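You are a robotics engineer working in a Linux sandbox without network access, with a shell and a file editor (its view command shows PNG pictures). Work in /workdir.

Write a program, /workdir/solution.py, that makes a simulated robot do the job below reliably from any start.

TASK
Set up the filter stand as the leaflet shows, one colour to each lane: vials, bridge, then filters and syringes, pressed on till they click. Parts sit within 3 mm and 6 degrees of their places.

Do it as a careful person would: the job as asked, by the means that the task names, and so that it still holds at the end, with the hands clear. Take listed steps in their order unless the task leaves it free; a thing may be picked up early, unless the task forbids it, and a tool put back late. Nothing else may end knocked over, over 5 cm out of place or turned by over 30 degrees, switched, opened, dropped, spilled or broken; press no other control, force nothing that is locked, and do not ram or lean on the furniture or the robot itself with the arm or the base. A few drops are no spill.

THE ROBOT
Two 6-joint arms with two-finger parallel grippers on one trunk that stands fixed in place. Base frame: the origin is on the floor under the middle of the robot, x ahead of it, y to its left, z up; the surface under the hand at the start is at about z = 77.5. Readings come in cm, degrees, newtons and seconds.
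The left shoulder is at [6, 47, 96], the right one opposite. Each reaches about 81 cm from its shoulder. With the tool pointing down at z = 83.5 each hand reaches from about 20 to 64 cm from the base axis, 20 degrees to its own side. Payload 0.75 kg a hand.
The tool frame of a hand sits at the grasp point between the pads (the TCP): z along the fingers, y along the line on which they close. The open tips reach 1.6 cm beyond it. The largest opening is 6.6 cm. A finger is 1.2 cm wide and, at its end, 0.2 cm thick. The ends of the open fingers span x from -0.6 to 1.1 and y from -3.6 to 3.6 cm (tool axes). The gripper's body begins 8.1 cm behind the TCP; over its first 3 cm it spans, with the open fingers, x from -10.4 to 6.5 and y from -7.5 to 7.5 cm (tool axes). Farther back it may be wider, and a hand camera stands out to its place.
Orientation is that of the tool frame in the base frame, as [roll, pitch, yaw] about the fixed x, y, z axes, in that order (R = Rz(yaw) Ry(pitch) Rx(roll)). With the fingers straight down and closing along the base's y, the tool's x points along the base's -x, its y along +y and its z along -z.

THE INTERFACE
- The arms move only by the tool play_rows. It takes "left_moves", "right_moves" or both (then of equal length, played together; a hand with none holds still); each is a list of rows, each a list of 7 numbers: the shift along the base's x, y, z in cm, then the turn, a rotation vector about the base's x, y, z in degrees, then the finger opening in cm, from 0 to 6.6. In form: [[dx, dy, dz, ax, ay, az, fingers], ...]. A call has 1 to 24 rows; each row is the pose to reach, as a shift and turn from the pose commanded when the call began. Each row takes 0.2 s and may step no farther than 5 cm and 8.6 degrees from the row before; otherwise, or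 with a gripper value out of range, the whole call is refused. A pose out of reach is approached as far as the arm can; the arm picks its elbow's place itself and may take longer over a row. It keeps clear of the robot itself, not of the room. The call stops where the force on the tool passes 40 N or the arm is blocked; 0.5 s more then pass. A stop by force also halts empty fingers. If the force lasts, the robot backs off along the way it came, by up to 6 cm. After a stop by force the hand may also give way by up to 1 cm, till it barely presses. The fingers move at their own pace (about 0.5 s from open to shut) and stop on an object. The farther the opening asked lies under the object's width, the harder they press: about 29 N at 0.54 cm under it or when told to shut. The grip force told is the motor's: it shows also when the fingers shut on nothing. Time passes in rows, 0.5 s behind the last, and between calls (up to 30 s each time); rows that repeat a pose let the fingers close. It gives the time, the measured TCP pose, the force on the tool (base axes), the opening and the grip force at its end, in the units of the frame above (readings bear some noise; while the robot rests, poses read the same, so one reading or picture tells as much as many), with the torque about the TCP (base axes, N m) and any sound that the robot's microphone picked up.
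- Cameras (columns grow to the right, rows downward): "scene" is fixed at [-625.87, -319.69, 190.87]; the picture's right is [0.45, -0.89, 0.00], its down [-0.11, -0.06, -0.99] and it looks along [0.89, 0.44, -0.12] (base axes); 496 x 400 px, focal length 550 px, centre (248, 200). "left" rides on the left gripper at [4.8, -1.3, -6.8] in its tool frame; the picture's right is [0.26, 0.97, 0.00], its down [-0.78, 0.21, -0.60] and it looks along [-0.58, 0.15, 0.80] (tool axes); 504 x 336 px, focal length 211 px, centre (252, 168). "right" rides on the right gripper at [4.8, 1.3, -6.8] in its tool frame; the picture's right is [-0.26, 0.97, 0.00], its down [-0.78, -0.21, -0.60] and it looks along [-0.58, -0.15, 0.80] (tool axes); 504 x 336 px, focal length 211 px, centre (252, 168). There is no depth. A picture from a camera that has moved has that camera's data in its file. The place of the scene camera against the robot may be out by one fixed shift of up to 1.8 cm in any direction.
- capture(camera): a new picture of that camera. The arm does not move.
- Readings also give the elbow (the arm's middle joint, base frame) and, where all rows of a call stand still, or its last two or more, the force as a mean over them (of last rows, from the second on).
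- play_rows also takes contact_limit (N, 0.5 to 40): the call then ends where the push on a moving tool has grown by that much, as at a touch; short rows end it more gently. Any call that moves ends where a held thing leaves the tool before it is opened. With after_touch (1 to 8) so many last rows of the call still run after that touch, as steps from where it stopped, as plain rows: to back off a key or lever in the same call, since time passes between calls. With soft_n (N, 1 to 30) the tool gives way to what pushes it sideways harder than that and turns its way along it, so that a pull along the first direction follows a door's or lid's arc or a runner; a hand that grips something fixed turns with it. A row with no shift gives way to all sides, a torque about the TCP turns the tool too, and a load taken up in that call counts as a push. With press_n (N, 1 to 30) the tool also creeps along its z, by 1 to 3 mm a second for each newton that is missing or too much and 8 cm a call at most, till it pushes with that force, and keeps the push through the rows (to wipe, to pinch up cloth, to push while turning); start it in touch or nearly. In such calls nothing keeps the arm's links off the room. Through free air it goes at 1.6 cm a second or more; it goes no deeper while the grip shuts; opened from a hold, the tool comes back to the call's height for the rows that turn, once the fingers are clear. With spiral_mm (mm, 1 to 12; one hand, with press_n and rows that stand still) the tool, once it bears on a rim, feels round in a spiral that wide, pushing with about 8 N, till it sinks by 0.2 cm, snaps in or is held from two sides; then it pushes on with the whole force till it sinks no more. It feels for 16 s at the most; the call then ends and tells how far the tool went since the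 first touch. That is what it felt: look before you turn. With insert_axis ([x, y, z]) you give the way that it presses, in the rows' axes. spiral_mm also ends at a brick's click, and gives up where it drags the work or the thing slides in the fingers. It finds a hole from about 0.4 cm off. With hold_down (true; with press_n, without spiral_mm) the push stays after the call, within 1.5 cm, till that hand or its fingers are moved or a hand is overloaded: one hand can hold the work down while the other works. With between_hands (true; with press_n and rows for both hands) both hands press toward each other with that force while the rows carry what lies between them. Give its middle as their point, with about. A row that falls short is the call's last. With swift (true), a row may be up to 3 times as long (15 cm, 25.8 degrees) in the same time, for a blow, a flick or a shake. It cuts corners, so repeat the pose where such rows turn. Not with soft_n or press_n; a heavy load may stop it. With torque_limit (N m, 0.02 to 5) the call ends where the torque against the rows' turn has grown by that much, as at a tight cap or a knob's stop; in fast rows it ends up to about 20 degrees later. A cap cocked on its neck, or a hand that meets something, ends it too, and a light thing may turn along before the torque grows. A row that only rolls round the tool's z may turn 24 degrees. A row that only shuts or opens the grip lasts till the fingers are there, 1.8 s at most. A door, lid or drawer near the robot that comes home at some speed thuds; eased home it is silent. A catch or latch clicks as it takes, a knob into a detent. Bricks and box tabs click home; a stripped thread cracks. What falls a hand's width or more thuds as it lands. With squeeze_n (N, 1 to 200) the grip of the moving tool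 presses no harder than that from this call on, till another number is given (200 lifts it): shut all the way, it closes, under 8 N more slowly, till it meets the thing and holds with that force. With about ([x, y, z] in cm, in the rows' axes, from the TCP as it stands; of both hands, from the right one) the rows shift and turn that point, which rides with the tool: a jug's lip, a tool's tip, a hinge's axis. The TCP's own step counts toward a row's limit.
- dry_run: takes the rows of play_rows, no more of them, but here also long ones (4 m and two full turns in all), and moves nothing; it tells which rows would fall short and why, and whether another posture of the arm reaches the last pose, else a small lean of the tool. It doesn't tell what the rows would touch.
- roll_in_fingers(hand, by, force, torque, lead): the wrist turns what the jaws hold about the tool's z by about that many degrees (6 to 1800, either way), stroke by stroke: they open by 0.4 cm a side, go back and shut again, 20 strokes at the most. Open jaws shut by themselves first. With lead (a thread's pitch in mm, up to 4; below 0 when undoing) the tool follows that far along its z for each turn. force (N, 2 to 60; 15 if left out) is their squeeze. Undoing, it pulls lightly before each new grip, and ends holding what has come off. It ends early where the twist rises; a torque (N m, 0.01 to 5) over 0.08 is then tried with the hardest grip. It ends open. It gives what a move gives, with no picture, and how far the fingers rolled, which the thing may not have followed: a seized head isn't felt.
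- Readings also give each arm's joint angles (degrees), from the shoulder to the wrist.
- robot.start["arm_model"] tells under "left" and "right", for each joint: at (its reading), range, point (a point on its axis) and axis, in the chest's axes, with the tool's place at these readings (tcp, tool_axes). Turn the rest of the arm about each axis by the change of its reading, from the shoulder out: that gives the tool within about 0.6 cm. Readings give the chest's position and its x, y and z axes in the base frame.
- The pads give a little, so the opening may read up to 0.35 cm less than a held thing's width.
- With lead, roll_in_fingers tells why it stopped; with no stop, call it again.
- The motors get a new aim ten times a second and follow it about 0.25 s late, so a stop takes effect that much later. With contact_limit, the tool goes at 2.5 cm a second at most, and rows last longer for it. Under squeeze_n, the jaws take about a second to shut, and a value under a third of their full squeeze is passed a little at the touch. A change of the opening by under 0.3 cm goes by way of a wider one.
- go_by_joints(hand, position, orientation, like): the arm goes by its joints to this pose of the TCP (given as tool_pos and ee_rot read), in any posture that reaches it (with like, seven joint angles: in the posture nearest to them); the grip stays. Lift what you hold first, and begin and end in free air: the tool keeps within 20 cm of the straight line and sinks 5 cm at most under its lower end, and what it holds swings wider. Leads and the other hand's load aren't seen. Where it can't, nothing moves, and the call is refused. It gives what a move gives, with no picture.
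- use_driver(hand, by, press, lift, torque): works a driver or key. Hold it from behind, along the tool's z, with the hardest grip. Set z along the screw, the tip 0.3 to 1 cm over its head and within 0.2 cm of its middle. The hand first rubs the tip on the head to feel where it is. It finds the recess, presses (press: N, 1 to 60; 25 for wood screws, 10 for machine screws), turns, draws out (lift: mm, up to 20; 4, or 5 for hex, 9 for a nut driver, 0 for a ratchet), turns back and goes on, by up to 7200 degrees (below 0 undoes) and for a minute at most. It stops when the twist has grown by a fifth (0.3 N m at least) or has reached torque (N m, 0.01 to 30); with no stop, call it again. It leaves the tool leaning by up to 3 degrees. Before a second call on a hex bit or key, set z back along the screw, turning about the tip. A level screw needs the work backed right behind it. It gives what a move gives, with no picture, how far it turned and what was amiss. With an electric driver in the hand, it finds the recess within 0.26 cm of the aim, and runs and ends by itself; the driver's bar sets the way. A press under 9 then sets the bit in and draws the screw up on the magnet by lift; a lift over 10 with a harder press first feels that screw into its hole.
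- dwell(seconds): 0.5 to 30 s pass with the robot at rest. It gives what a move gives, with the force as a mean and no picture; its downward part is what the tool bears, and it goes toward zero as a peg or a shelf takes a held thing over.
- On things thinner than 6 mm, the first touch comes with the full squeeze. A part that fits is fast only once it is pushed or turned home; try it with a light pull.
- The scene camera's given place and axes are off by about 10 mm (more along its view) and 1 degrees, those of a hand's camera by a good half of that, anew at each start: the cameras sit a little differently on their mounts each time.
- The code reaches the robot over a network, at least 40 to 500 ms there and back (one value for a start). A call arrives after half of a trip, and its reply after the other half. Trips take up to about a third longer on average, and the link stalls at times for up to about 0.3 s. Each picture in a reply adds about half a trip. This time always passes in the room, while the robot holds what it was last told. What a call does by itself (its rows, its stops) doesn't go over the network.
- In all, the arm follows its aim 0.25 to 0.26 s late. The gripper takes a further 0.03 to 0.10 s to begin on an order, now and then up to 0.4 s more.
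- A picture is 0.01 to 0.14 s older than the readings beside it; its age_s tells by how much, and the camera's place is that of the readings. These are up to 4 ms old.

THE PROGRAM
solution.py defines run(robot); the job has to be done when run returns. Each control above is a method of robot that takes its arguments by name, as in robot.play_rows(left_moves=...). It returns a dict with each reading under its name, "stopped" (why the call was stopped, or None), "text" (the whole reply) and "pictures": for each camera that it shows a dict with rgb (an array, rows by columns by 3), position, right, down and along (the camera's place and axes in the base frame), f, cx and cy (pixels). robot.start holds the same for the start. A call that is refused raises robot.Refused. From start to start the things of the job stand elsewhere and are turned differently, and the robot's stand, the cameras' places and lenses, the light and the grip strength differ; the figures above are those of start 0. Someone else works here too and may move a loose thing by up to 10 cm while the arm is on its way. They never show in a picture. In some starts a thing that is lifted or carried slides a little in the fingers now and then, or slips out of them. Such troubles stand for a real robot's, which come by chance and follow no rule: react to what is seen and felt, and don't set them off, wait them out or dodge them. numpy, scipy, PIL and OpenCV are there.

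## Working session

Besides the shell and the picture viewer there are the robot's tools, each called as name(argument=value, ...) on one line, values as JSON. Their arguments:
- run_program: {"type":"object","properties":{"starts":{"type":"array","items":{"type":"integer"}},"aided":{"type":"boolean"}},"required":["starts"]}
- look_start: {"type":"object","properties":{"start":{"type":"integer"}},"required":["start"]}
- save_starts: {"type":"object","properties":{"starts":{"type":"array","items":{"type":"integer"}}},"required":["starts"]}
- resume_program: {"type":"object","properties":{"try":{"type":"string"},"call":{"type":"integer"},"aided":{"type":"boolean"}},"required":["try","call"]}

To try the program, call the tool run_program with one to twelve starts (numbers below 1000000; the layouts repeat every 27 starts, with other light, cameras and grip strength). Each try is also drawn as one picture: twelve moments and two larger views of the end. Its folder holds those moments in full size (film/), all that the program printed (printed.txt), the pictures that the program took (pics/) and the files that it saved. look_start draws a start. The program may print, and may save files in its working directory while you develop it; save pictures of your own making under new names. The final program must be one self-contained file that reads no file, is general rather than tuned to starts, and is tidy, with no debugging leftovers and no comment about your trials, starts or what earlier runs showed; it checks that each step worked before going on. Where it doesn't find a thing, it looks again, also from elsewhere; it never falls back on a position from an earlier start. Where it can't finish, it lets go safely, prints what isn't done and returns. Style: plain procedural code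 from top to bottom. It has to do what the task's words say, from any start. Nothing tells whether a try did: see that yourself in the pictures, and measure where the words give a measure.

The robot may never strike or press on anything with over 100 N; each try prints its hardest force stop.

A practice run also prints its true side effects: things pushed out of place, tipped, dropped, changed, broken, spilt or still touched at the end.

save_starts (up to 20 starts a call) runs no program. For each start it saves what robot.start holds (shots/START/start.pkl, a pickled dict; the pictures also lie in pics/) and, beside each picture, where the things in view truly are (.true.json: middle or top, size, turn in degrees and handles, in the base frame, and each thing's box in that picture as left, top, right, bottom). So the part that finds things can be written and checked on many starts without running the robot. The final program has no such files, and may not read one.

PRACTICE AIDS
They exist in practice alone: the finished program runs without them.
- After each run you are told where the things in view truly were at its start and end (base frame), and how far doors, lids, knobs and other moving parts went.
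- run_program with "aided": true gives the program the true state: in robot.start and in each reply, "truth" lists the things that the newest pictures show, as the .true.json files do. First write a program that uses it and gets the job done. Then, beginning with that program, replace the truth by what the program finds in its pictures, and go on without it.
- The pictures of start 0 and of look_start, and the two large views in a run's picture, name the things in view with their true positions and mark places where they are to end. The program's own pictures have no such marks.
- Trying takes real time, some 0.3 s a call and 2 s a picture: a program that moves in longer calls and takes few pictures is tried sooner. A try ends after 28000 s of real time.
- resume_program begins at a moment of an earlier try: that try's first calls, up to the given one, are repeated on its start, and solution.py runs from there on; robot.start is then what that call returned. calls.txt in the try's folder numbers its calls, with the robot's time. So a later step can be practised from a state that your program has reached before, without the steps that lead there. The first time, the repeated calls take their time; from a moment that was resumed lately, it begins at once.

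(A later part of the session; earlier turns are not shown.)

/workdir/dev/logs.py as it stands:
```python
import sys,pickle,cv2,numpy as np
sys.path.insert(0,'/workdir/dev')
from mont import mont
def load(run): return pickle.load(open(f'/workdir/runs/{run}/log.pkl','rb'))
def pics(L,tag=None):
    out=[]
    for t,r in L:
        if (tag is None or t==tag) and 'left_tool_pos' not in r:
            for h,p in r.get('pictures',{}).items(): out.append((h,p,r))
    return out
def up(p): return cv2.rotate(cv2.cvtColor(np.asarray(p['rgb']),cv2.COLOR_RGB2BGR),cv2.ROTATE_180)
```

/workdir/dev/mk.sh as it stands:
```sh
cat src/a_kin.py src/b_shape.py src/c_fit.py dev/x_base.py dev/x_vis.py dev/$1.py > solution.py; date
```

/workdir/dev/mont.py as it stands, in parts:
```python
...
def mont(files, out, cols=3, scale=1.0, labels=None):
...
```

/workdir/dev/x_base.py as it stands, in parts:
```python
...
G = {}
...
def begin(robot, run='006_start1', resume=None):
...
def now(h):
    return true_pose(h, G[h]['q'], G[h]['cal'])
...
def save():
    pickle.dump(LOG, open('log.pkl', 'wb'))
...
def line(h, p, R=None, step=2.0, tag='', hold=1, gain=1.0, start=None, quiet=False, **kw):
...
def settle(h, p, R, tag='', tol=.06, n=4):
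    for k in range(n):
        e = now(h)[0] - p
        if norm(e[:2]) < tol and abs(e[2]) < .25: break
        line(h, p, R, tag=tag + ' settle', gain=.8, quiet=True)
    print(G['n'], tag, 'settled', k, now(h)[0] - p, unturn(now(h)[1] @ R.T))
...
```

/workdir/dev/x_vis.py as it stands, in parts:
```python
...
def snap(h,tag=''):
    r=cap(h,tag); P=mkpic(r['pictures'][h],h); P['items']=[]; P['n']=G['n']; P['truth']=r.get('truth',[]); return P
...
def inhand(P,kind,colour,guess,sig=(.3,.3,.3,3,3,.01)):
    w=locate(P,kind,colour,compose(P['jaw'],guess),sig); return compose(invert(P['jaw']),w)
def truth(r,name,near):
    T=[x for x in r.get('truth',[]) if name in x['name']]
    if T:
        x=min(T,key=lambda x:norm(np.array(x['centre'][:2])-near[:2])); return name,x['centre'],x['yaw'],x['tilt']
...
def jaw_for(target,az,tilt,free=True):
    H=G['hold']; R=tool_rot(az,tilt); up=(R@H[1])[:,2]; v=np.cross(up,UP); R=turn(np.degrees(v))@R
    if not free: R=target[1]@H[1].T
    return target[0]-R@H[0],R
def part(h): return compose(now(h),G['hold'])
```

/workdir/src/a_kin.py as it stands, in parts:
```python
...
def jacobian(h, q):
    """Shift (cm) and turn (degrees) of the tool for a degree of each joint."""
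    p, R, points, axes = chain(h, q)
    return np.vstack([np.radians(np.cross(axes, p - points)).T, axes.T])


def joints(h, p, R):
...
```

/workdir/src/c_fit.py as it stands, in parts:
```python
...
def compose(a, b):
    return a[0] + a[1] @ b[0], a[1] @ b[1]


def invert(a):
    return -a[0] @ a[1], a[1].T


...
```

View /workdir/view/a.png

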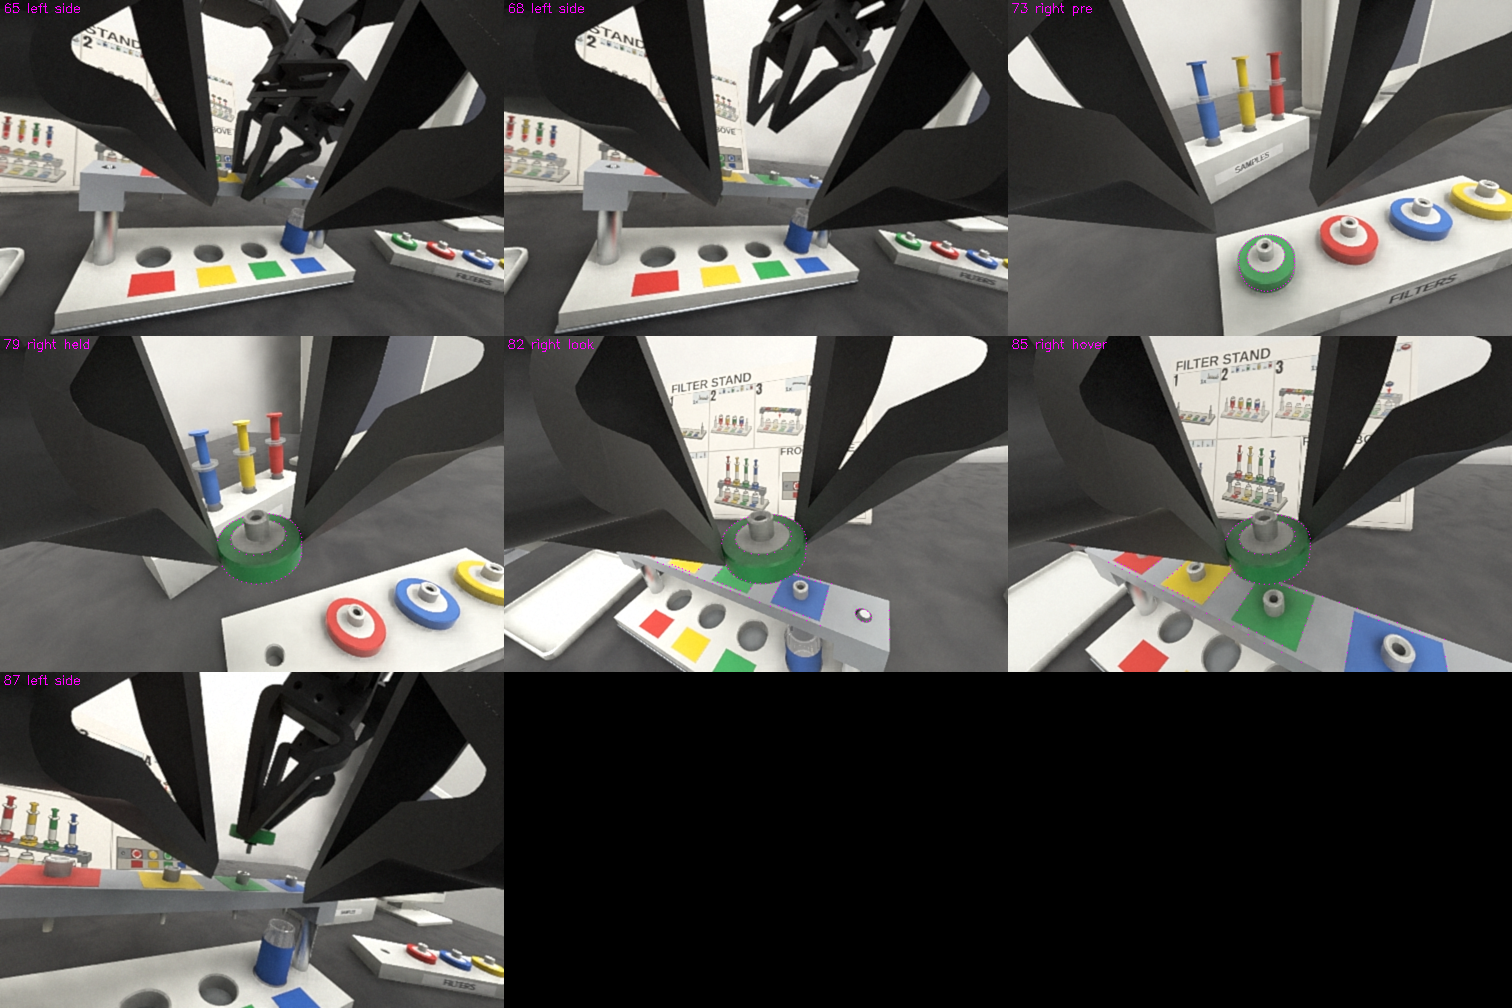

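```bash
cd /workdir; python - <<'E'
import sys; sys.path.insert(0,'dev')
from logs import *
c=lambda f,x,y:cv2.resize(cv2.imread('runs/011_start5/'+f)[y:y+240,x:x+240],None,fx=2,fy=2,interpolation=cv2.INTER_NEAREST)
mont([c('o073.png',400,400),c('o079.png',390,300),c('o085.png',390,300)],'view/a.png',3)
E
cat > dev/x6.py <<'E'
def run(robot):
    begin(robot,resume=('011_start5',87))
    try:
        h='right'; B=G['B']; up=lambda S,z,x=2.5,y=0:(S[0]+S[1]@[x,y,z],S[1])
        p,R=jaw_for(up(B,4.1),35,25); line(h,p,R,.4); settle(h,p,R,tol=.04,n=6); snap('left','side')
        for z in (3.7,3.4,3.1,2.8,2.4,2.0,1.5,1.0,.5):
            p,R=jaw_for(up(B,z),35,25); r=line(h,p,R,.15,'z %.1f'%z); print('   in bridge',compose(invert(B),part(h))[0],truth(r,'filter',p), [k for k in r if 'sound' in k or 'hear' in k])
            if z in(3.1,2.4): snap('left','side')
        snap('left','side'); P=snap(h,'in'); inhand(P,'filter',2,G['hold'])
    finally:
        save()
E
sh dev/mk.sh x6
```

```text
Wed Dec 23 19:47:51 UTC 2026
```

View /workdir/view/a.png

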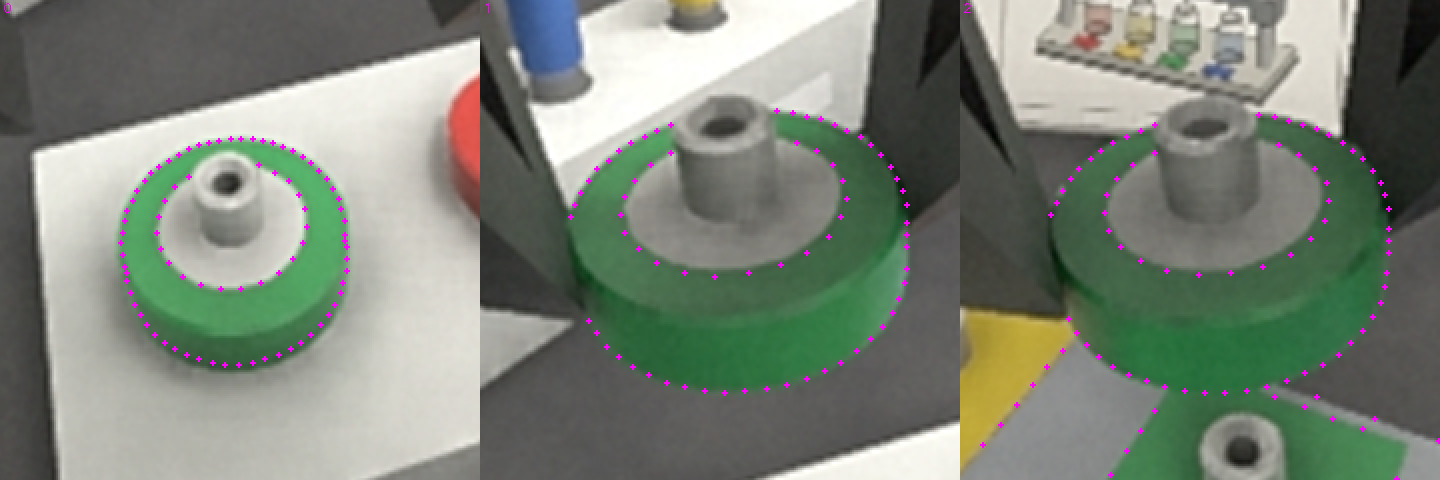

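resume_program(try="011_start5", call=87, aided=true)

```text
start 5: the program ran to its end; ended at 152 s after 21 calls; force stops 0; side effects: fs filter green is still touched; picture: runs/012_start5/film.png
truly, at the start (base frame, cm): filter stand middle [45.5, -2.0, 82.5], turned -97.0 degrees; port bridge middle [32.3, -7.4, 79.3], turned -90.0 degrees; collecting vial middle [52.8, 30.3, 80.3], turned -63.0 degrees; collecting vial middle [34.7, 14.3, 80.3], turned -115.0 degrees; disc filter middle [37.8, -32.5, 79.9], turned -127.0 degrees; sample syringe middle [52.3, -45.8, 84.4], turned -97.0 degrees; disc filter middle [31.6, -40.9, 79.9], turned -127.0 degrees; sample syringe middle [52.9, -40.7, 84.4], turned -97.0 degrees; disc filter middle [40.9, -28.4, 79.9], turned -127.0 degrees; sample syringe middle [54.3, -30.4, 84.4], turned -97.0 degrees; disc filter middle [34.7, -36.7, 79.9], turned -127.0 degrees; sample syringe middle [53.6, -35.5, 84.4], turned -97.0 degrees; filter block middle [36.2, -34.6, 78.5], turned -127.0 degrees; vial tray middle [44.0, 22.0, 78.1], turned -90.0 degrees; syringe block middle [53.3, -38.1, 79.9], turned -97.0 degrees
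truly, at the end (base frame, cm): filter stand middle [45.5, -2.0, 82.5], turned -97.0 degrees; port bridge middle [45.6, -1.9, 86.4], turned -97.0 degrees; collecting vial middle [44.6, -9.4, 81.0], turned -112.0 degrees; disc filter middle [37.8, -32.6, 79.9], turned -127.0 degrees; disc filter middle [31.6, -40.9, 79.9], turned -127.0 degrees; disc filter middle [45.3, -4.4, 88.9], turned -55.0 degrees; disc filter middle [34.7, -36.7, 79.9], turned -127.0 degrees; vial tray middle [44.0, 22.0, 78.1], turned -90.0 degrees; filter leaflet middle [76.2, 5.6, 90.8], turned -83.0 degrees; filter block middle [36.3, -34.6, 78.5], turned -127.0 degrees; syringe block middle [53.3, -38.1, 79.9], turned -97.0 degrees
88  t 124.8 err [ 0.03 -0.12 -0.12] [ 0.02  0.09 -0.2 ] q-qc [ 0.09  0.23  0.16  0.17  0.07 -0.13] F [0.1, 2.7, 4.0] []
94  settled 5 [0.02 0.03 0.07] [ 0.02 -0.03 -0.01]
96 z 3.7 t 132.6 err [ 0.01 -0.06 -0.06] [-0.06 -0.12  0.04] q-qc [ 0.07  0.19  0.16  0.07  0.03 -0.2 ] F [1.3, 3.7, 5.7] []
   in bridge [2.56 0.02 3.64] ('filter', [45.3, -4.4, 89.5], -55.0, 3) []
97 z 3.4 t 133.8 err [-0.03 -0.04  0.19] [ 0.18  0.11 -0.39] q-qc [ 0.02  0.02  0.1  -0.18  0.44  0.11] F [-2.3, -2.7, 4.3] []
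   in bridge [ 2.54 -0.03  3.59] ('filter', [45.3, -4.4, 89.5], -56.0, 2) []
98 z 3.1 t 135.4 err [-0.07 -0.09 -0.05] [-0.28 -0.04  0.02] q-qc [ 0.05  0.18  0.11 -0.03  0.33  0.39] F [-0.9, -0.8, 8.0] ['heard: snap']
   in bridge [ 2.61 -0.06  3.05] ('filter', [45.2, -4.4, 88.9], -55.0, 2) ['heard']
100 z 2.8 t 136.7 err [-0.05 -0.08  0.24] [ 0.01  0.17 -0.1 ] q-qc [ 0.15 -0.02 -0.13 -0.04  0.66  0.15] F [-2.8, -1.2, 12.8] []
   in bridge [ 2.59 -0.05  3.04] ('filter', [45.2, -4.4, 88.9], -55.0, 2) []
101 z 2.4 t 138.5 err [-0.03 -0.08  0.62] [ 0.1   0.02 -0.34] q-qc [-0.01 -0.33 -0.32  0.3   1.03 -0.05] F [-4.5, -4.1, 14.5] []
   in bridge [ 2.58 -0.02  3.02] ('filter', [45.2, -4.4, 88.9], -55.0, 2) []
103 z 2.0 t 140.8 err [-0.01 -0.07  1.  ] [ 0.3  -0.59 -0.24] q-qc [ 0.07 -0.84  0.01 -0.19  0.7   0.59] F [-12.1, -15.8, 13.2] []
   in bridge [2.56 0.02 3.  ] ('filter', [45.2, -4.4, 88.9], -55.0, 1) []
104 z 1.5 t 143.8 err [ 0.03 -0.1   1.47] [ 0.75 -0.29 -0.27] q-qc [ 0.06 -1.27 -0.19  0.16  1.1   0.07] F [-9.3, -7.7, 21.7] []
   in bridge [2.56 0.05 2.97] ('filter', [45.2, -4.4, 88.9], -55.0, 0) []
105 z 1.0 t 147.4 err [ 0.05 -0.07  1.95] [ 0.95 -0.76 -0.3 ] q-qc [-0.26 -1.78 -0.13  0.31  1.12 -0.17] F [-13.8, -15.7, 23.5] []
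   in bridge [2.52 0.09 2.95] ('filter', [45.3, -4.4, 88.9], -55.0, 0) []
106 z 0.5 t 151.6 err [ 0.07 -0.08  2.45] [ 1.08 -1.28 -0.38] q-qc [-0.16 -2.35  0.03 -0.2   1.16  0.22] F [-14.3, -17.5, 24.0] []
   in bridge [2.52 0.13 2.95] ('filter', [45.3, -4.4, 88.9], -55.0, 0) []
  fit filter 42 0.60 pos [45.33 -4.52 87.58] d [-0.06 -0.04  0.07] [-1.34  0.95 -0.01] sd [0.03 0.03 0.02 0.45 0.54 0.01]
```

```bash
cd /workdir; cat > dev/x7.py <<'E'
def run(robot):
    begin(robot,resume=('011_start5',87))
    try:
        h='right'; B=G['B']; up=lambda S,z,x=2.5,y=0:(S[0]+S[1]@[x,y,z],S[1])
        for off in (.45,.35,.28,.21,.14):
            p,R=jaw_for(up(B,4.6,2.56-off*.7,off*.7),35,25); line(h,p+[0,0,.7],R,1,quiet=True); line(h,p-[0,0,.6],R,.4,quiet=True); settle(h,p-[0,0,.6],R,tol=.05,n=4)
            for z in (3.4,2.9,2.4):
                p,R=jaw_for(up(B,z,2.56-off*.7,off*.7),35,25); r=line(h,p,R,.15,quiet=True); print(off,z,'   in bridge',compose(invert(B),part(h))[0],truth(r,'filter',p), r.get('heard'),r[h+'_wrist_force'])
                if r.get('heard'): break
            if r.get('heard'): break
        print(repr(r['heard']))
        p,R=now(h)
        for dz in (.3,.6,1.,1.5,2,3):
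            r=line(h,p+[0,0,dz],R,.3,'pull'); print('   in bridge',compose(invert(B),part(h))[0],truth(r,'filter',p),truth(r,'bridge',p), r.get('heard'))
    finally:
        save()
E
sh dev/mk.sh x7
```

```text
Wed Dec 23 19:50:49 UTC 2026
```

resume_program(try="011_start5", call=87, aided=true)

```text
start 5: the program crashed; ended at 184 s after 42 calls; force stops 0; side effects: fs filter green is still touched; picture: runs/013_start5/film.png
truly, at the start (base frame, cm): filter stand middle [45.5, -2.0, 82.5], turned -97.0 degrees; port bridge middle [32.3, -7.4, 79.3], turned -90.0 degrees; collecting vial middle [52.8, 30.3, 80.3], turned -63.0 degrees; collecting vial middle [34.7, 14.3, 80.3], turned -115.0 degrees; disc filter middle [37.8, -32.5, 79.9], turned -127.0 degrees; sample syringe middle [52.3, -45.8, 84.4], turned -97.0 degrees; disc filter middle [31.6, -40.9, 79.9], turned -127.0 degrees; sample syringe middle [52.9, -40.7, 84.4], turned -97.0 degrees; disc filter middle [40.9, -28.4, 79.9], turned -127.0 degrees; sample syringe middle [54.3, -30.4, 84.4], turned -97.0 degrees; disc filter middle [34.7, -36.7, 79.9], turned -127.0 degrees; sample syringe middle [53.6, -35.5, 84.4], turned -97.0 degrees; filter block middle [36.2, -34.6, 78.5], turned -127.0 degrees; vial tray middle [44.0, 22.0, 78.1], turned -90.0 degrees; syringe block middle [53.3, -38.1, 79.9], turned -97.0 degrees
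truly, at the end (base frame, cm): filter stand middle [45.5, -2.0, 82.5], turned -97.0 degrees; port bridge middle [45.4, -2.1, 86.4], turned -97.0 degrees; collecting vial middle [44.5, -9.5, 81.0], turned -112.0 degrees; disc filter middle [37.8, -32.6, 79.9], turned -127.0 degrees; disc filter middle [31.6, -40.9, 79.9], turned -127.0 degrees; disc filter middle [45.5, -4.1, 88.9], turned -55.0 degrees; disc filter middle [34.7, -36.7, 79.9], turned -127.0 degrees; vial tray middle [44.0, 22.0, 78.1], turned -90.0 degrees; filter leaflet middle [76.2, 5.6, 90.8], turned -83.0 degrees; filter block middle [36.3, -34.6, 78.5], turned -127.0 degrees; syringe block middle [53.3, -38.1, 79.9], turned -97.0 degrees
92  settled 3 [ 0.01 -0.01 -0.07] [-0.19 -0.19 -0.03]
0.45 3.4    in bridge [2.24 0.28 3.71] ('filter', [45.6, -4.1, 89.6], -55.0, 2) None [-3.9, -3.9, 7.1]
0.45 2.9    in bridge [2.27 0.39 3.04] ('filter', [45.7, -4.2, 88.9], -55.0, 2) None [2.9, 3.1, 7.7]
0.45 2.4    in bridge [2.11 0.57 3.02] ('filter', [45.9, -4.0, 88.9], -55.0, 3) None [5.6, 6.5, 13.6]
99  settled 2 [-0.02 -0.03  0.05] [-0.16  0.08 -0.  ]
0.35 3.4    in bridge [2.33 0.32 3.58] ('filter', [45.6, -4.2, 89.4], -55.0, 3) None [4.1, 2.8, 6.0]
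0.35 2.9    in bridge [2.25 0.28 3.05] ('filter', [45.6, -4.1, 88.9], -55.0, 2) None [-2.3, -3.5, 3.8]
0.35 2.4    in bridge [2.16 0.44 3.03] ('filter', [45.7, -4.1, 88.9], -55.0, 3) None [5.7, 6.1, 14.3]
108  settled 3 [-0.05 -0.06 -0.  ] [-0.04  0.05 -0.1 ]
0.28 3.4    in bridge [2.35 0.25 3.69] ('filter', [45.6, -4.2, 89.6], -55.0, 2) None [1.7, 2.6, 8.3]
0.28 2.9    in bridge [2.4  0.37 3.13] ('filter', [45.7, -4.3, 89.0], -56.0, 2) None [3.8, 3.6, 5.1]
0.28 2.4    in bridge [2.33 0.43 3.05] ('filter', [45.7, -4.2, 88.9], -55.0, 3) None [-6.7, -10.8, 5.5]
117  settled 3 [-0.04 -0.05 -0.01] [-0.08  0.11  0.1 ]
0.21 3.4    in bridge [2.45 0.2  3.72] ('filter', [45.5, -4.3, 89.6], -55.0, 2) None [2.6, 2.4, 9.3]
0.21 2.9    in bridge [2.19 0.19 3.29] ('filter', [45.5, -4.1, 89.1], -55.0, 2) None [3.8, 4.4, 5.9]
0.21 2.4    in bridge [2.17 0.26 3.  ] ('filter', [45.6, -4.1, 88.9], -55.0, 3) None [-0.5, -1.6, 9.2]
126  settled 3 [ 0.07 -0.06  0.01] [-0.12 -0.01 -0.15]
0.14 3.4    in bridge [2.49 0.17 3.7 ] ('filter', [45.5, -4.4, 89.6], -55.0, 3) None [-0.4, -0.8, 9.0]
0.14 2.9    in bridge [2.29 0.19 3.7 ] ('filter', [45.5, -4.2, 89.6], -55.0, 3) None [2.4, 3.5, 12.1]
0.14 2.4    in bridge [2.24 0.22 3.04] ('filter', [45.5, -4.1, 88.9], -55.0, 3) None [-2.9, -4.4, 4.1]
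Traceback (most recent call last):
  File "solution.py", line 517, in run
    print(repr(r['heard']))
               ~^^^^^^^^^
KeyError: 'heard'
```

```bash
cd /workdir; cut -c1-200 runs/013*/printed.txt | head -22
```

```text
92  settled 3 [ 0.01 -0.01 -0.07] [-0.19 -0.19 -0.03]
0.45 3.4    in bridge [2.24 0.28 3.71] ('filter', [45.6, -4.1, 89.6], -55.0, 2) None [-3.9, -3.9, 7.1]
0.45 2.9    in bridge [2.27 0.39 3.04] ('filter', [45.7, -4.2, 88.9], -55.0, 2) None [2.9, 3.1, 7.7]
0.45 2.4    in bridge [2.11 0.57 3.02] ('filter', [45.9, -4.0, 88.9], -55.0, 3) None [5.6, 6.5, 13.6]
99  settled 2 [-0.02 -0.03  0.05] [-0.16  0.08 -0.  ]
0.35 3.4    in bridge [2.33 0.32 3.58] ('filter', [45.6, -4.2, 89.4], -55.0, 3) None [4.1, 2.8, 6.0]
0.35 2.9    in bridge [2.25 0.28 3.05] ('filter', [45.6, -4.1, 88.9], -55.0, 2) None [-2.3, -3.5, 3.8]
0.35 2.4    in bridge [2.16 0.44 3.03] ('filter', [45.7, -4.1, 88.9], -55.0, 3) None [5.7, 6.1, 14.3]
108  settled 3 [-0.05 -0.06 -0.  ] [-0.04  0.05 -0.1 ]
0.28 3.4    in bridge [2.35 0.25 3.69] ('filter', [45.6, -4.2, 89.6], -55.0, 2) None [1.7, 2.6, 8.3]
0.28 2.9    in bridge [2.4  0.37 3.13] ('filter', [45.7, -4.3, 89.0], -56.0, 2) None [3.8, 3.6, 5.1]
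0.28 2.4    in bridge [2.33 0.43 3.05] ('filter', [45.7, -4.2, 88.9], -55.0, 3) None [-6.7, -10.8, 5.5]
117  settled 3 [-0.04 -0.05 -0.01] [-0.08  0.11  0.1 ]
0.21 3.4    in bridge [2.45 0.2  3.72] ('filter', [45.5, -4.3, 89.6], -55.0, 2) None [2.6, 2.4, 9.3]
0.21 2.9    in bridge [2.19 0.19 3.29] ('filter', [45.5, -4.1, 89.1], -55.0, 2) None [3.8, 4.4, 5.9]
0.21 2.4    in bridge [2.17 0.26 3.  ] ('filter', [45.6, -4.1, 88.9], -55.0, 3) None [-0.5, -1.6, 9.2]
126  settled 3 [ 0.07 -0.06  0.01] [-0.12 -0.01 -0.15]
0.14 3.4    in bridge [2.49 0.17 3.7 ] ('filter', [45.5, -4.4, 89.6], -55.0, 3) None [-0.4, -0.8, 9.0]
0.14 2.9    in bridge [2.29 0.19 3.7 ] ('filter', [45.5, -4.2, 89.6], -55.0, 3) None [2.4, 3.5, 12.1]
0.14 2.4    in bridge [2.24 0.22 3.04] ('filter', [45.5, -4.1, 88.9], -55.0, 3) None [-2.9, -4.4, 4.1]
Traceback (most recent call last):
```

```bash
cd /workdir; cat > dev/stiff.py <<'E'
from v_base import *
def pose(r, h):
    return np.array(r[h + '_tool_pos'], float), Rot.from_euler('xyz', r[h + '_ee_rot'], degrees=True).as_matrix()
for run,lo in(('011_start5',56),('012_start5',0),('013_start5',0),('007_start1',0)):
    L=load(run); h='right'; Dq=[];T=[]
    for t,r in L[1:]:
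        if 'left_tool_pos' not in r or r['G']['n']<lo: continue
        q=np.array(r[h+'_joint angles'])[[0,1,3,4,5,6]]; qq=joints(h,*pose(r,h)); qc=joints(h,*r['G'][h]['cmd'])
        J=jacobian(h,q); J[:3]*=57.3/100
        Dq.append(qq-qc); T.append(J.T@np.r_[r[h+'_wrist_force'],r[h+'_wrist_torque']])
        if run=='012_start5': print(r['G']['n'],'dq',Dq[-1],'tau',T[-1])
    Dq=np.array(Dq);T=np.array(T); print(run,len(T))
    for j in range(6):
        A=np.c_[T[:,j],np.ones(len(T))]; x=np.linalg.lstsq(A,Dq[:,j],rcond=None)[0]
        print('  j',j,'K %.1f c %.2f rms %.2f'%(57.3/x[0],x[1],(A@x-Dq[:,j]).std()),'tau range',np.percentile(T[:,j],[3,50,97]))
E
cd dev; python stiff.py
```

```text
011_start5 25
  j 0 K 192.2 c 0.05 rms 0.16 tau range [-1.66   0.011  0.712]
  j 1 K 212.9 c 1.16 rms 0.65 tau range [-8.714 -1.714  3.971]
  j 2 K 348.2 c 0.41 rms 0.51 tau range [-4.4   -1.144  3.405]
  j 3 K 4314.9 c -0.05 rms 0.22 tau range [-0.346 -0.044  0.627]
  j 4 K 849.6 c 0.12 rms 0.48 tau range [-2.887 -0.1    2.348]
  j 5 K 25.1 c 0.09 rms 0.28 tau range [-0.056 -0.007  0.113]
88 dq [ 0.086  0.231  0.165  0.173  0.068 -0.13 ] tau [ 0.93  -2.13  -1.763 -0.035 -0.443 -0.035]
89 dq [-0.285  0.522  0.673  0.433 -0.107 -0.25 ] tau [-0.838  1.504  4.042  0.115  2.33  -0.012]
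90 dq [-0.242  0.891  0.293  0.194  0.311 -0.36 ] tau [-1.047  0.509  2.439 -0.013  1.66   0.015]
91 dq [-0.202  1.498  0.311  0.025 -0.159 -0.071] tau [ 0.401 -0.504 -2.733 -0.218 -1.66  -0.049]
92 dq [-0.138  1.793  0.143 -0.012  0.56   0.241] tau [-0.334  1.593  2.559  0.099  1.177 -0.041]
93 dq [-0.031  2.625 -0.186  0.18   0.302  0.223] tau [ 1.013  0.004 -3.776 -0.042 -2.645  0.013]
94 dq [ 0.039  2.603 -0.167  0.064  0.303  0.213] tau [ 0.217 -0.019 -3.649 -0.17  -2.468  0.08 ]
96 dq [ 0.07   0.194  0.157  0.073  0.028 -0.202] tau [ 0.739 -3.149 -2.749 -0.055 -0.775  0.05 ]
97 dq [ 0.021  0.024  0.104 -0.18   0.438  0.109] tau [-0.013 -2.18  -0.486 -0.186  0.435 -0.098]
98 dq [ 0.054  0.177  0.112 -0.025  0.328  0.388] tau [-0.01  -4.204 -2.227 -0.1   -0.023  0.062]
100 dq [ 0.151 -0.023 -0.132 -0.039  0.659  0.154] tau [ 0.692 -6.779 -3.453 -0.168 -0.048 -0.024]
101 dq [-0.014 -0.329 -0.317  0.297  1.029 -0.049] tau [ 0.259 -7.558 -3.14  -0.151  0.458  0.046]
103 dq [ 0.071 -0.844  0.009 -0.187  0.698  0.59 ] tau [-0.913 -6.648  0.528  0.049  2.43   0.173]
104 dq [ 0.055 -1.275 -0.19   0.156  1.099  0.075] tau [  0.854 -11.363  -4.147  -0.256   0.923   0.042]
105 dq [-0.26  -1.777 -0.128  0.307  1.116 -0.172] tau [ -0.3   -11.841  -2.256  -0.315   2.464   0.06 ]
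106 dq [-0.155 -2.353  0.032 -0.2    1.16   0.223] tau [ -0.811 -12.063  -1.993  -0.405   2.726   0.081]
012_start5 16
  j 0 K 473.1 c -0.05 rms 0.11 tau range [-0.987  0.103  0.975]
  j 1 K 218.5 c 1.31 rms 0.66 tau range [-11.963  -2.665   1.553]
  j 2 K 786.8 c 0.16 rms 0.16 tau range [-3.98  -2.242  3.375]
  j 3 K 201.3 c 0.11 rms 0.17 tau range [-0.364 -0.126  0.108]
  j 4 K 449.4 c 0.44 rms 0.37 tau range [-2.565  0.446  2.608]
  j 5 K 35.5 c 0.03 rms 0.22 tau range [-0.076  0.029  0.131]
013_start5 42
  j 0 K 503.3 c -0.01 rms 0.12 tau range [-1.164 -0.232  0.839]
  j 1 K 237.4 c 1.06 rms 0.77 tau range [-7.842 -0.391  3.703]
  j 2 K 457.7 c 0.44 rms 0.29 tau range [-6.589 -0.735  4.069]
  j 3 K -15398.9 c -0.02 rms 0.22 tau range [-0.556 -0.026  0.273]
  j 4 K -921.8 c -0.02 rms 0.32 tau range [-2.708 -0.174  2.529]
  j 5 K -30.0 c 0.03 rms 0.25 tau range [-0.053  0.012  0.088]
007_start1 48
  j 0 K 585.6 c -0.04 rms 0.17 tau range [-0.856  0.051  0.928]
  j 1 K 125.0 c 1.01 rms 0.80 tau range [-1.645  0.863  4.09 ]
  j 2 K 413.5 c 0.43 rms 0.21 tau range [-3.717  0.177  3.558]
  j 3 K 42.5 c -0.14 rms 0.87 tau range [-0.137 -0.007  0.194]
  j 4 K -961.0 c -0.02 rms 0.32 tau range [-2.256 -0.239  1.857]
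  j 5 K 69.4 c 0.11 rms 0.88 tau range [-0.083  0.034  0.09 ]
```

```bash
cd /workdir && ls -la . src dev && wc -l src/* dev/*.py && cat src/a_kin.py
```

```text
.:
total 60
drwxr-xr-x  9 agent agent  4096 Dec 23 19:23 .
drwxr-xr-x 22 root  root   4096 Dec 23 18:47 ..
drwxr-xr-x  2 agent agent  4096 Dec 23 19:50 dev
drwxr-xr-x  2 agent agent  4096 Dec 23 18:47 pics
drwxr-xr-x 14 agent agent  4096 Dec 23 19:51 runs
drwxr-xr-x 31 agent agent  4096 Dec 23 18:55 shots
-rw-r--r--  1 agent agent 24353 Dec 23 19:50 solution.py
drwxr-xr-x  2 agent agent  4096 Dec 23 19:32 src
drwxr-xr-x  3 agent agent  4096 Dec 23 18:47 start0
drwxr-xr-x  2 agent agent  4096 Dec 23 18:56 view

dev:
total 277348
drwxr-xr-x 2 agent agent      4096 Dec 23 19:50 .
drwxr-xr-x 9 agent agent      4096 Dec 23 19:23 ..
-rw-r--r-- 1 agent agent 162693369 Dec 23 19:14 ba.pkl
-rw-r--r-- 1 agent agent      7562 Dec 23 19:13 ba.py
-rw-r--r-- 1 agent agent      4422 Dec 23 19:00 base.py
-rw-r--r-- 1 agent agent      2305 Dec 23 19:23 c1.pkl
-rw-r--r-- 1 agent agent      1699 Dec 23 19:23 c1.py
-rw-r--r-- 1 agent agent 121151564 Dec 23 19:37 dims.pkl
-rw-r--r-- 1 agent agent      4261 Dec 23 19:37 dims.py
-rw-r--r-- 1 agent agent       660 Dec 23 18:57 e1.py
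-rw-r--r-- 1 agent agent      1720 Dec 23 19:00 e2.py
-rw-r--r-- 1 agent agent      1807 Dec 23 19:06 e3.py
-rw-r--r-- 1 agent agent       321 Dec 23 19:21 ffit.pkl
-rw-r--r-- 1 agent agent      4506 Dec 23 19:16 ffit.py
-rw-r--r-- 1 agent agent       321 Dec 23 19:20 ffit0.pkl
-rw-r--r-- 1 agent agent      2202 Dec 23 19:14 kfit.py
-rw-r--r-- 1 agent agent      1695 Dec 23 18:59 kin.py
-rw-r--r-- 1 agent agent      1290 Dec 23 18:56 layouts.py
-rw-r--r-- 1 agent agent       469 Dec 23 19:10 logs.py
-rw-r--r-- 1 agent agent       102 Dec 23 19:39 mk.sh
-rw-r--r-- 1 agent agent       876 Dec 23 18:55 mont.py
-rw-r--r-- 1 agent agent       603 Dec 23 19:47 ov.py
-rw-r--r-- 1 agent agent       598 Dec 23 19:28 show.py
-rw-r--r-- 1 agent agent       965 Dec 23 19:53 stiff.py
-rw-r--r-- 1 agent agent      1637 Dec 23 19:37 v_base.py
-rw-r--r-- 1 agent agent       782 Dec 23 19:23 x1.py
-rw-r--r-- 1 agent agent      1658 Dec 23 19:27 x2.py
-rw-r--r-- 1 agent agent      1065 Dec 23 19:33 x3.py
-rw-r--r-- 1 agent agent      1766 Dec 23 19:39 x4.py
-rw-r--r-- 1 agent agent      1505 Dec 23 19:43 x5.py
-rw-r--r-- 1 agent agent       644 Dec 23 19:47 x6.py
-rw-r--r-- 1 agent agent       946 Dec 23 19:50 x7.py
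-rw-r--r-- 1 agent agent      5580 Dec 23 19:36 x_base.py
-rw-r--r-- 1 agent agent      3327 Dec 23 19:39 x_vis.py

src:
total 24
drwxr-xr-x 2 agent agent 4096 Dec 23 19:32 .
drwxr-xr-x 9 agent agent 4096 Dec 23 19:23 ..
-rw-r--r-- 1 agent agent 3262 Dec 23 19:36 a_kin.py
-rw-r--r-- 1 agent agent 7457 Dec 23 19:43 b_shape.py
-rw-r--r-- 1 agent agent 3781 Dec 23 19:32 c_fit.py
  107 src/a_kin.py
  157 src/b_shape.py
   89 src/c_fit.py
  116 dev/ba.py
   87 dev/base.py
   30 dev/c1.py
   55 dev/dims.py
   13 dev/e1.py
   30 dev/e2.py
   31 dev/e3.py
   67 dev/ffit.py
   37 dev/kfit.py
   37 dev/kin.py
   19 dev/layouts.py
   11 dev/logs.py
   18 dev/mont.py
   10 dev/ov.py
    9 dev/show.py
   15 dev/stiff.py
   21 dev/v_base.py
   17 dev/x1.py
   27 dev/x2.py
   17 dev/x3.py
   24 dev/x4.py
   23 dev/x5.py
   11 dev/x6.py
   16 dev/x7.py
  109 dev/x_base.py
   44 dev/x_vis.py
 1247 total
import numpy as np
import cv2
from scipy.spatial import ConvexHull
from scipy.spatial.transform import Rotation as Rot

SIDE = {'left': 1.0, 'right': -1.0}
UPPER, CRANK, FORE, HAND = 30.0, 5.955, 30.0, 19.975
LONG = float(np.hypot(UPPER, CRANK))
LIMITS = np.array([[-170, 170], [-100, 68], [8, 172], [-168, 168], [-100, 121], [-168, 168]])
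TABLE = 77.5
UP = np.array([0.0, 0.0, 1.0])
EYE = np.eye(3)


def rz(a):
    c, s = np.cos(np.radians(a)), np.sin(np.radians(a))
    return np.array([[c, -s, 0], [s, c, 0], [0, 0, 1.0]])


def ry(a):
    c, s = np.cos(np.radians(a)), np.sin(np.radians(a))
    return np.array([[c, 0, s], [0, 1.0, 0], [-s, 0, c]])


def turn(v):
    return cv2.Rodrigues(np.radians(np.asarray(v, float)))[0]


def unturn(R):
    return Rot.from_matrix(R).as_rotvec(degrees=True)


def wrap(a):
    return (a + 180) % 360 - 180


def norm(v):
    return float(np.linalg.norm(v))


def bearing(v):
    return float(np.degrees(np.arctan2(v[1], v[0])))


def shoulder(h):
    return np.array([6.0, 47 * SIDE[h], 96.0])


def tool_rot(az, tilt):
    """Fingers leaning by tilt from straight down toward the bearing az, closing level."""
    return rz(az) @ ry(-tilt) @ np.diag([-1.0, 1.0, -1.0])


def chain(h, q):
    """TCP, tool axes, and the points and axes of the six joints."""
    s = -SIDE[h]
    R0 = rz(s * q[0])
    R1 = R0 @ ry(q[1])
    R2 = R1 @ ry(q[2])
    R3 = R2 @ rz(s * q[3])
    R = R3 @ ry(q[4]) @ rz(s * q[5])
    base = shoulder(h)
    elbow = base + R1 @ [CRANK, 0, UPPER]
    wrist = elbow + FORE * R2[:, 2]
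    points = np.array([base, base, elbow, wrist, wrist, wrist])
    axes = np.array([s * UP, R0[:, 1], R0[:, 1], s * R2[:, 2], R3[:, 1], s * R[:, 2]])
    return wrist + HAND * R[:, 2], R, points, axes


def jacobian(h, q):
    """Shift (cm) and turn (degrees) of the tool for a degree of each joint."""
    p, R, points, axes = chain(h, q)
    return np.vstack([np.radians(np.cross(axes, p - points)).T, axes.T])


def joints(h, p, R):
    s = -SIDE[h]
    w = p - R[:, 2] * HAND - shoulder(h)
    az = bearing(w)
    bend = np.arccos(np.clip((w @ w - LONG ** 2 - FORE ** 2) / (2 * LONG * FORE), -1, 1))
    crank = np.degrees(np.arctan2(CRANK, UPPER))
    q1 = np.degrees(np.arctan2(np.hypot(w[0], w[1]), w[2])
                    - np.arctan2(FORE * np.sin(bend), LONG + FORE * np.cos(bend))) - crank
    q2 = np.degrees(bend) + crank
    M = (rz(az) @ ry(q1 + q2)).T @ R
    a, c = bearing(M[:, 2]), bearing([-M[2, 0], M[2, 1]])
    b = np.degrees(np.arccos(np.clip(M[2, 2], -1, 1)))
    return np.array([s * az, q1, q2, s * a, b, s * c])


def true_pose(h, q, cal):
    """Where the jaws really are at the joint readings q: offsets, sag, base shift, jaw offset."""
    p, R, points, axes = chain(h, q)
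    arm = p - 12 * R[:, 2] - points
    lever = (axes[:, 1] * arm[:, 0] - axes[:, 0] * arm[:, 1]) / [1, 50, 30, 8, 8, 8]
    p, R = chain(h, q + cal[:6] + cal[6:12] * lever)[:2]
    return p + cal[12:15] + R @ cal[15:18], R @ turn(cal[18:21])


def aim(h, p, R, cal):
    """The joint readings at which the jaws really are at p, R."""
    a, A = p, R
    for _ in range(4):
        q = joints(h, a, A)
        b, B = true_pose(h, q, cal)
        a, A = a + p - b, R @ B.T @ A
    return joints(h, a, A)
```

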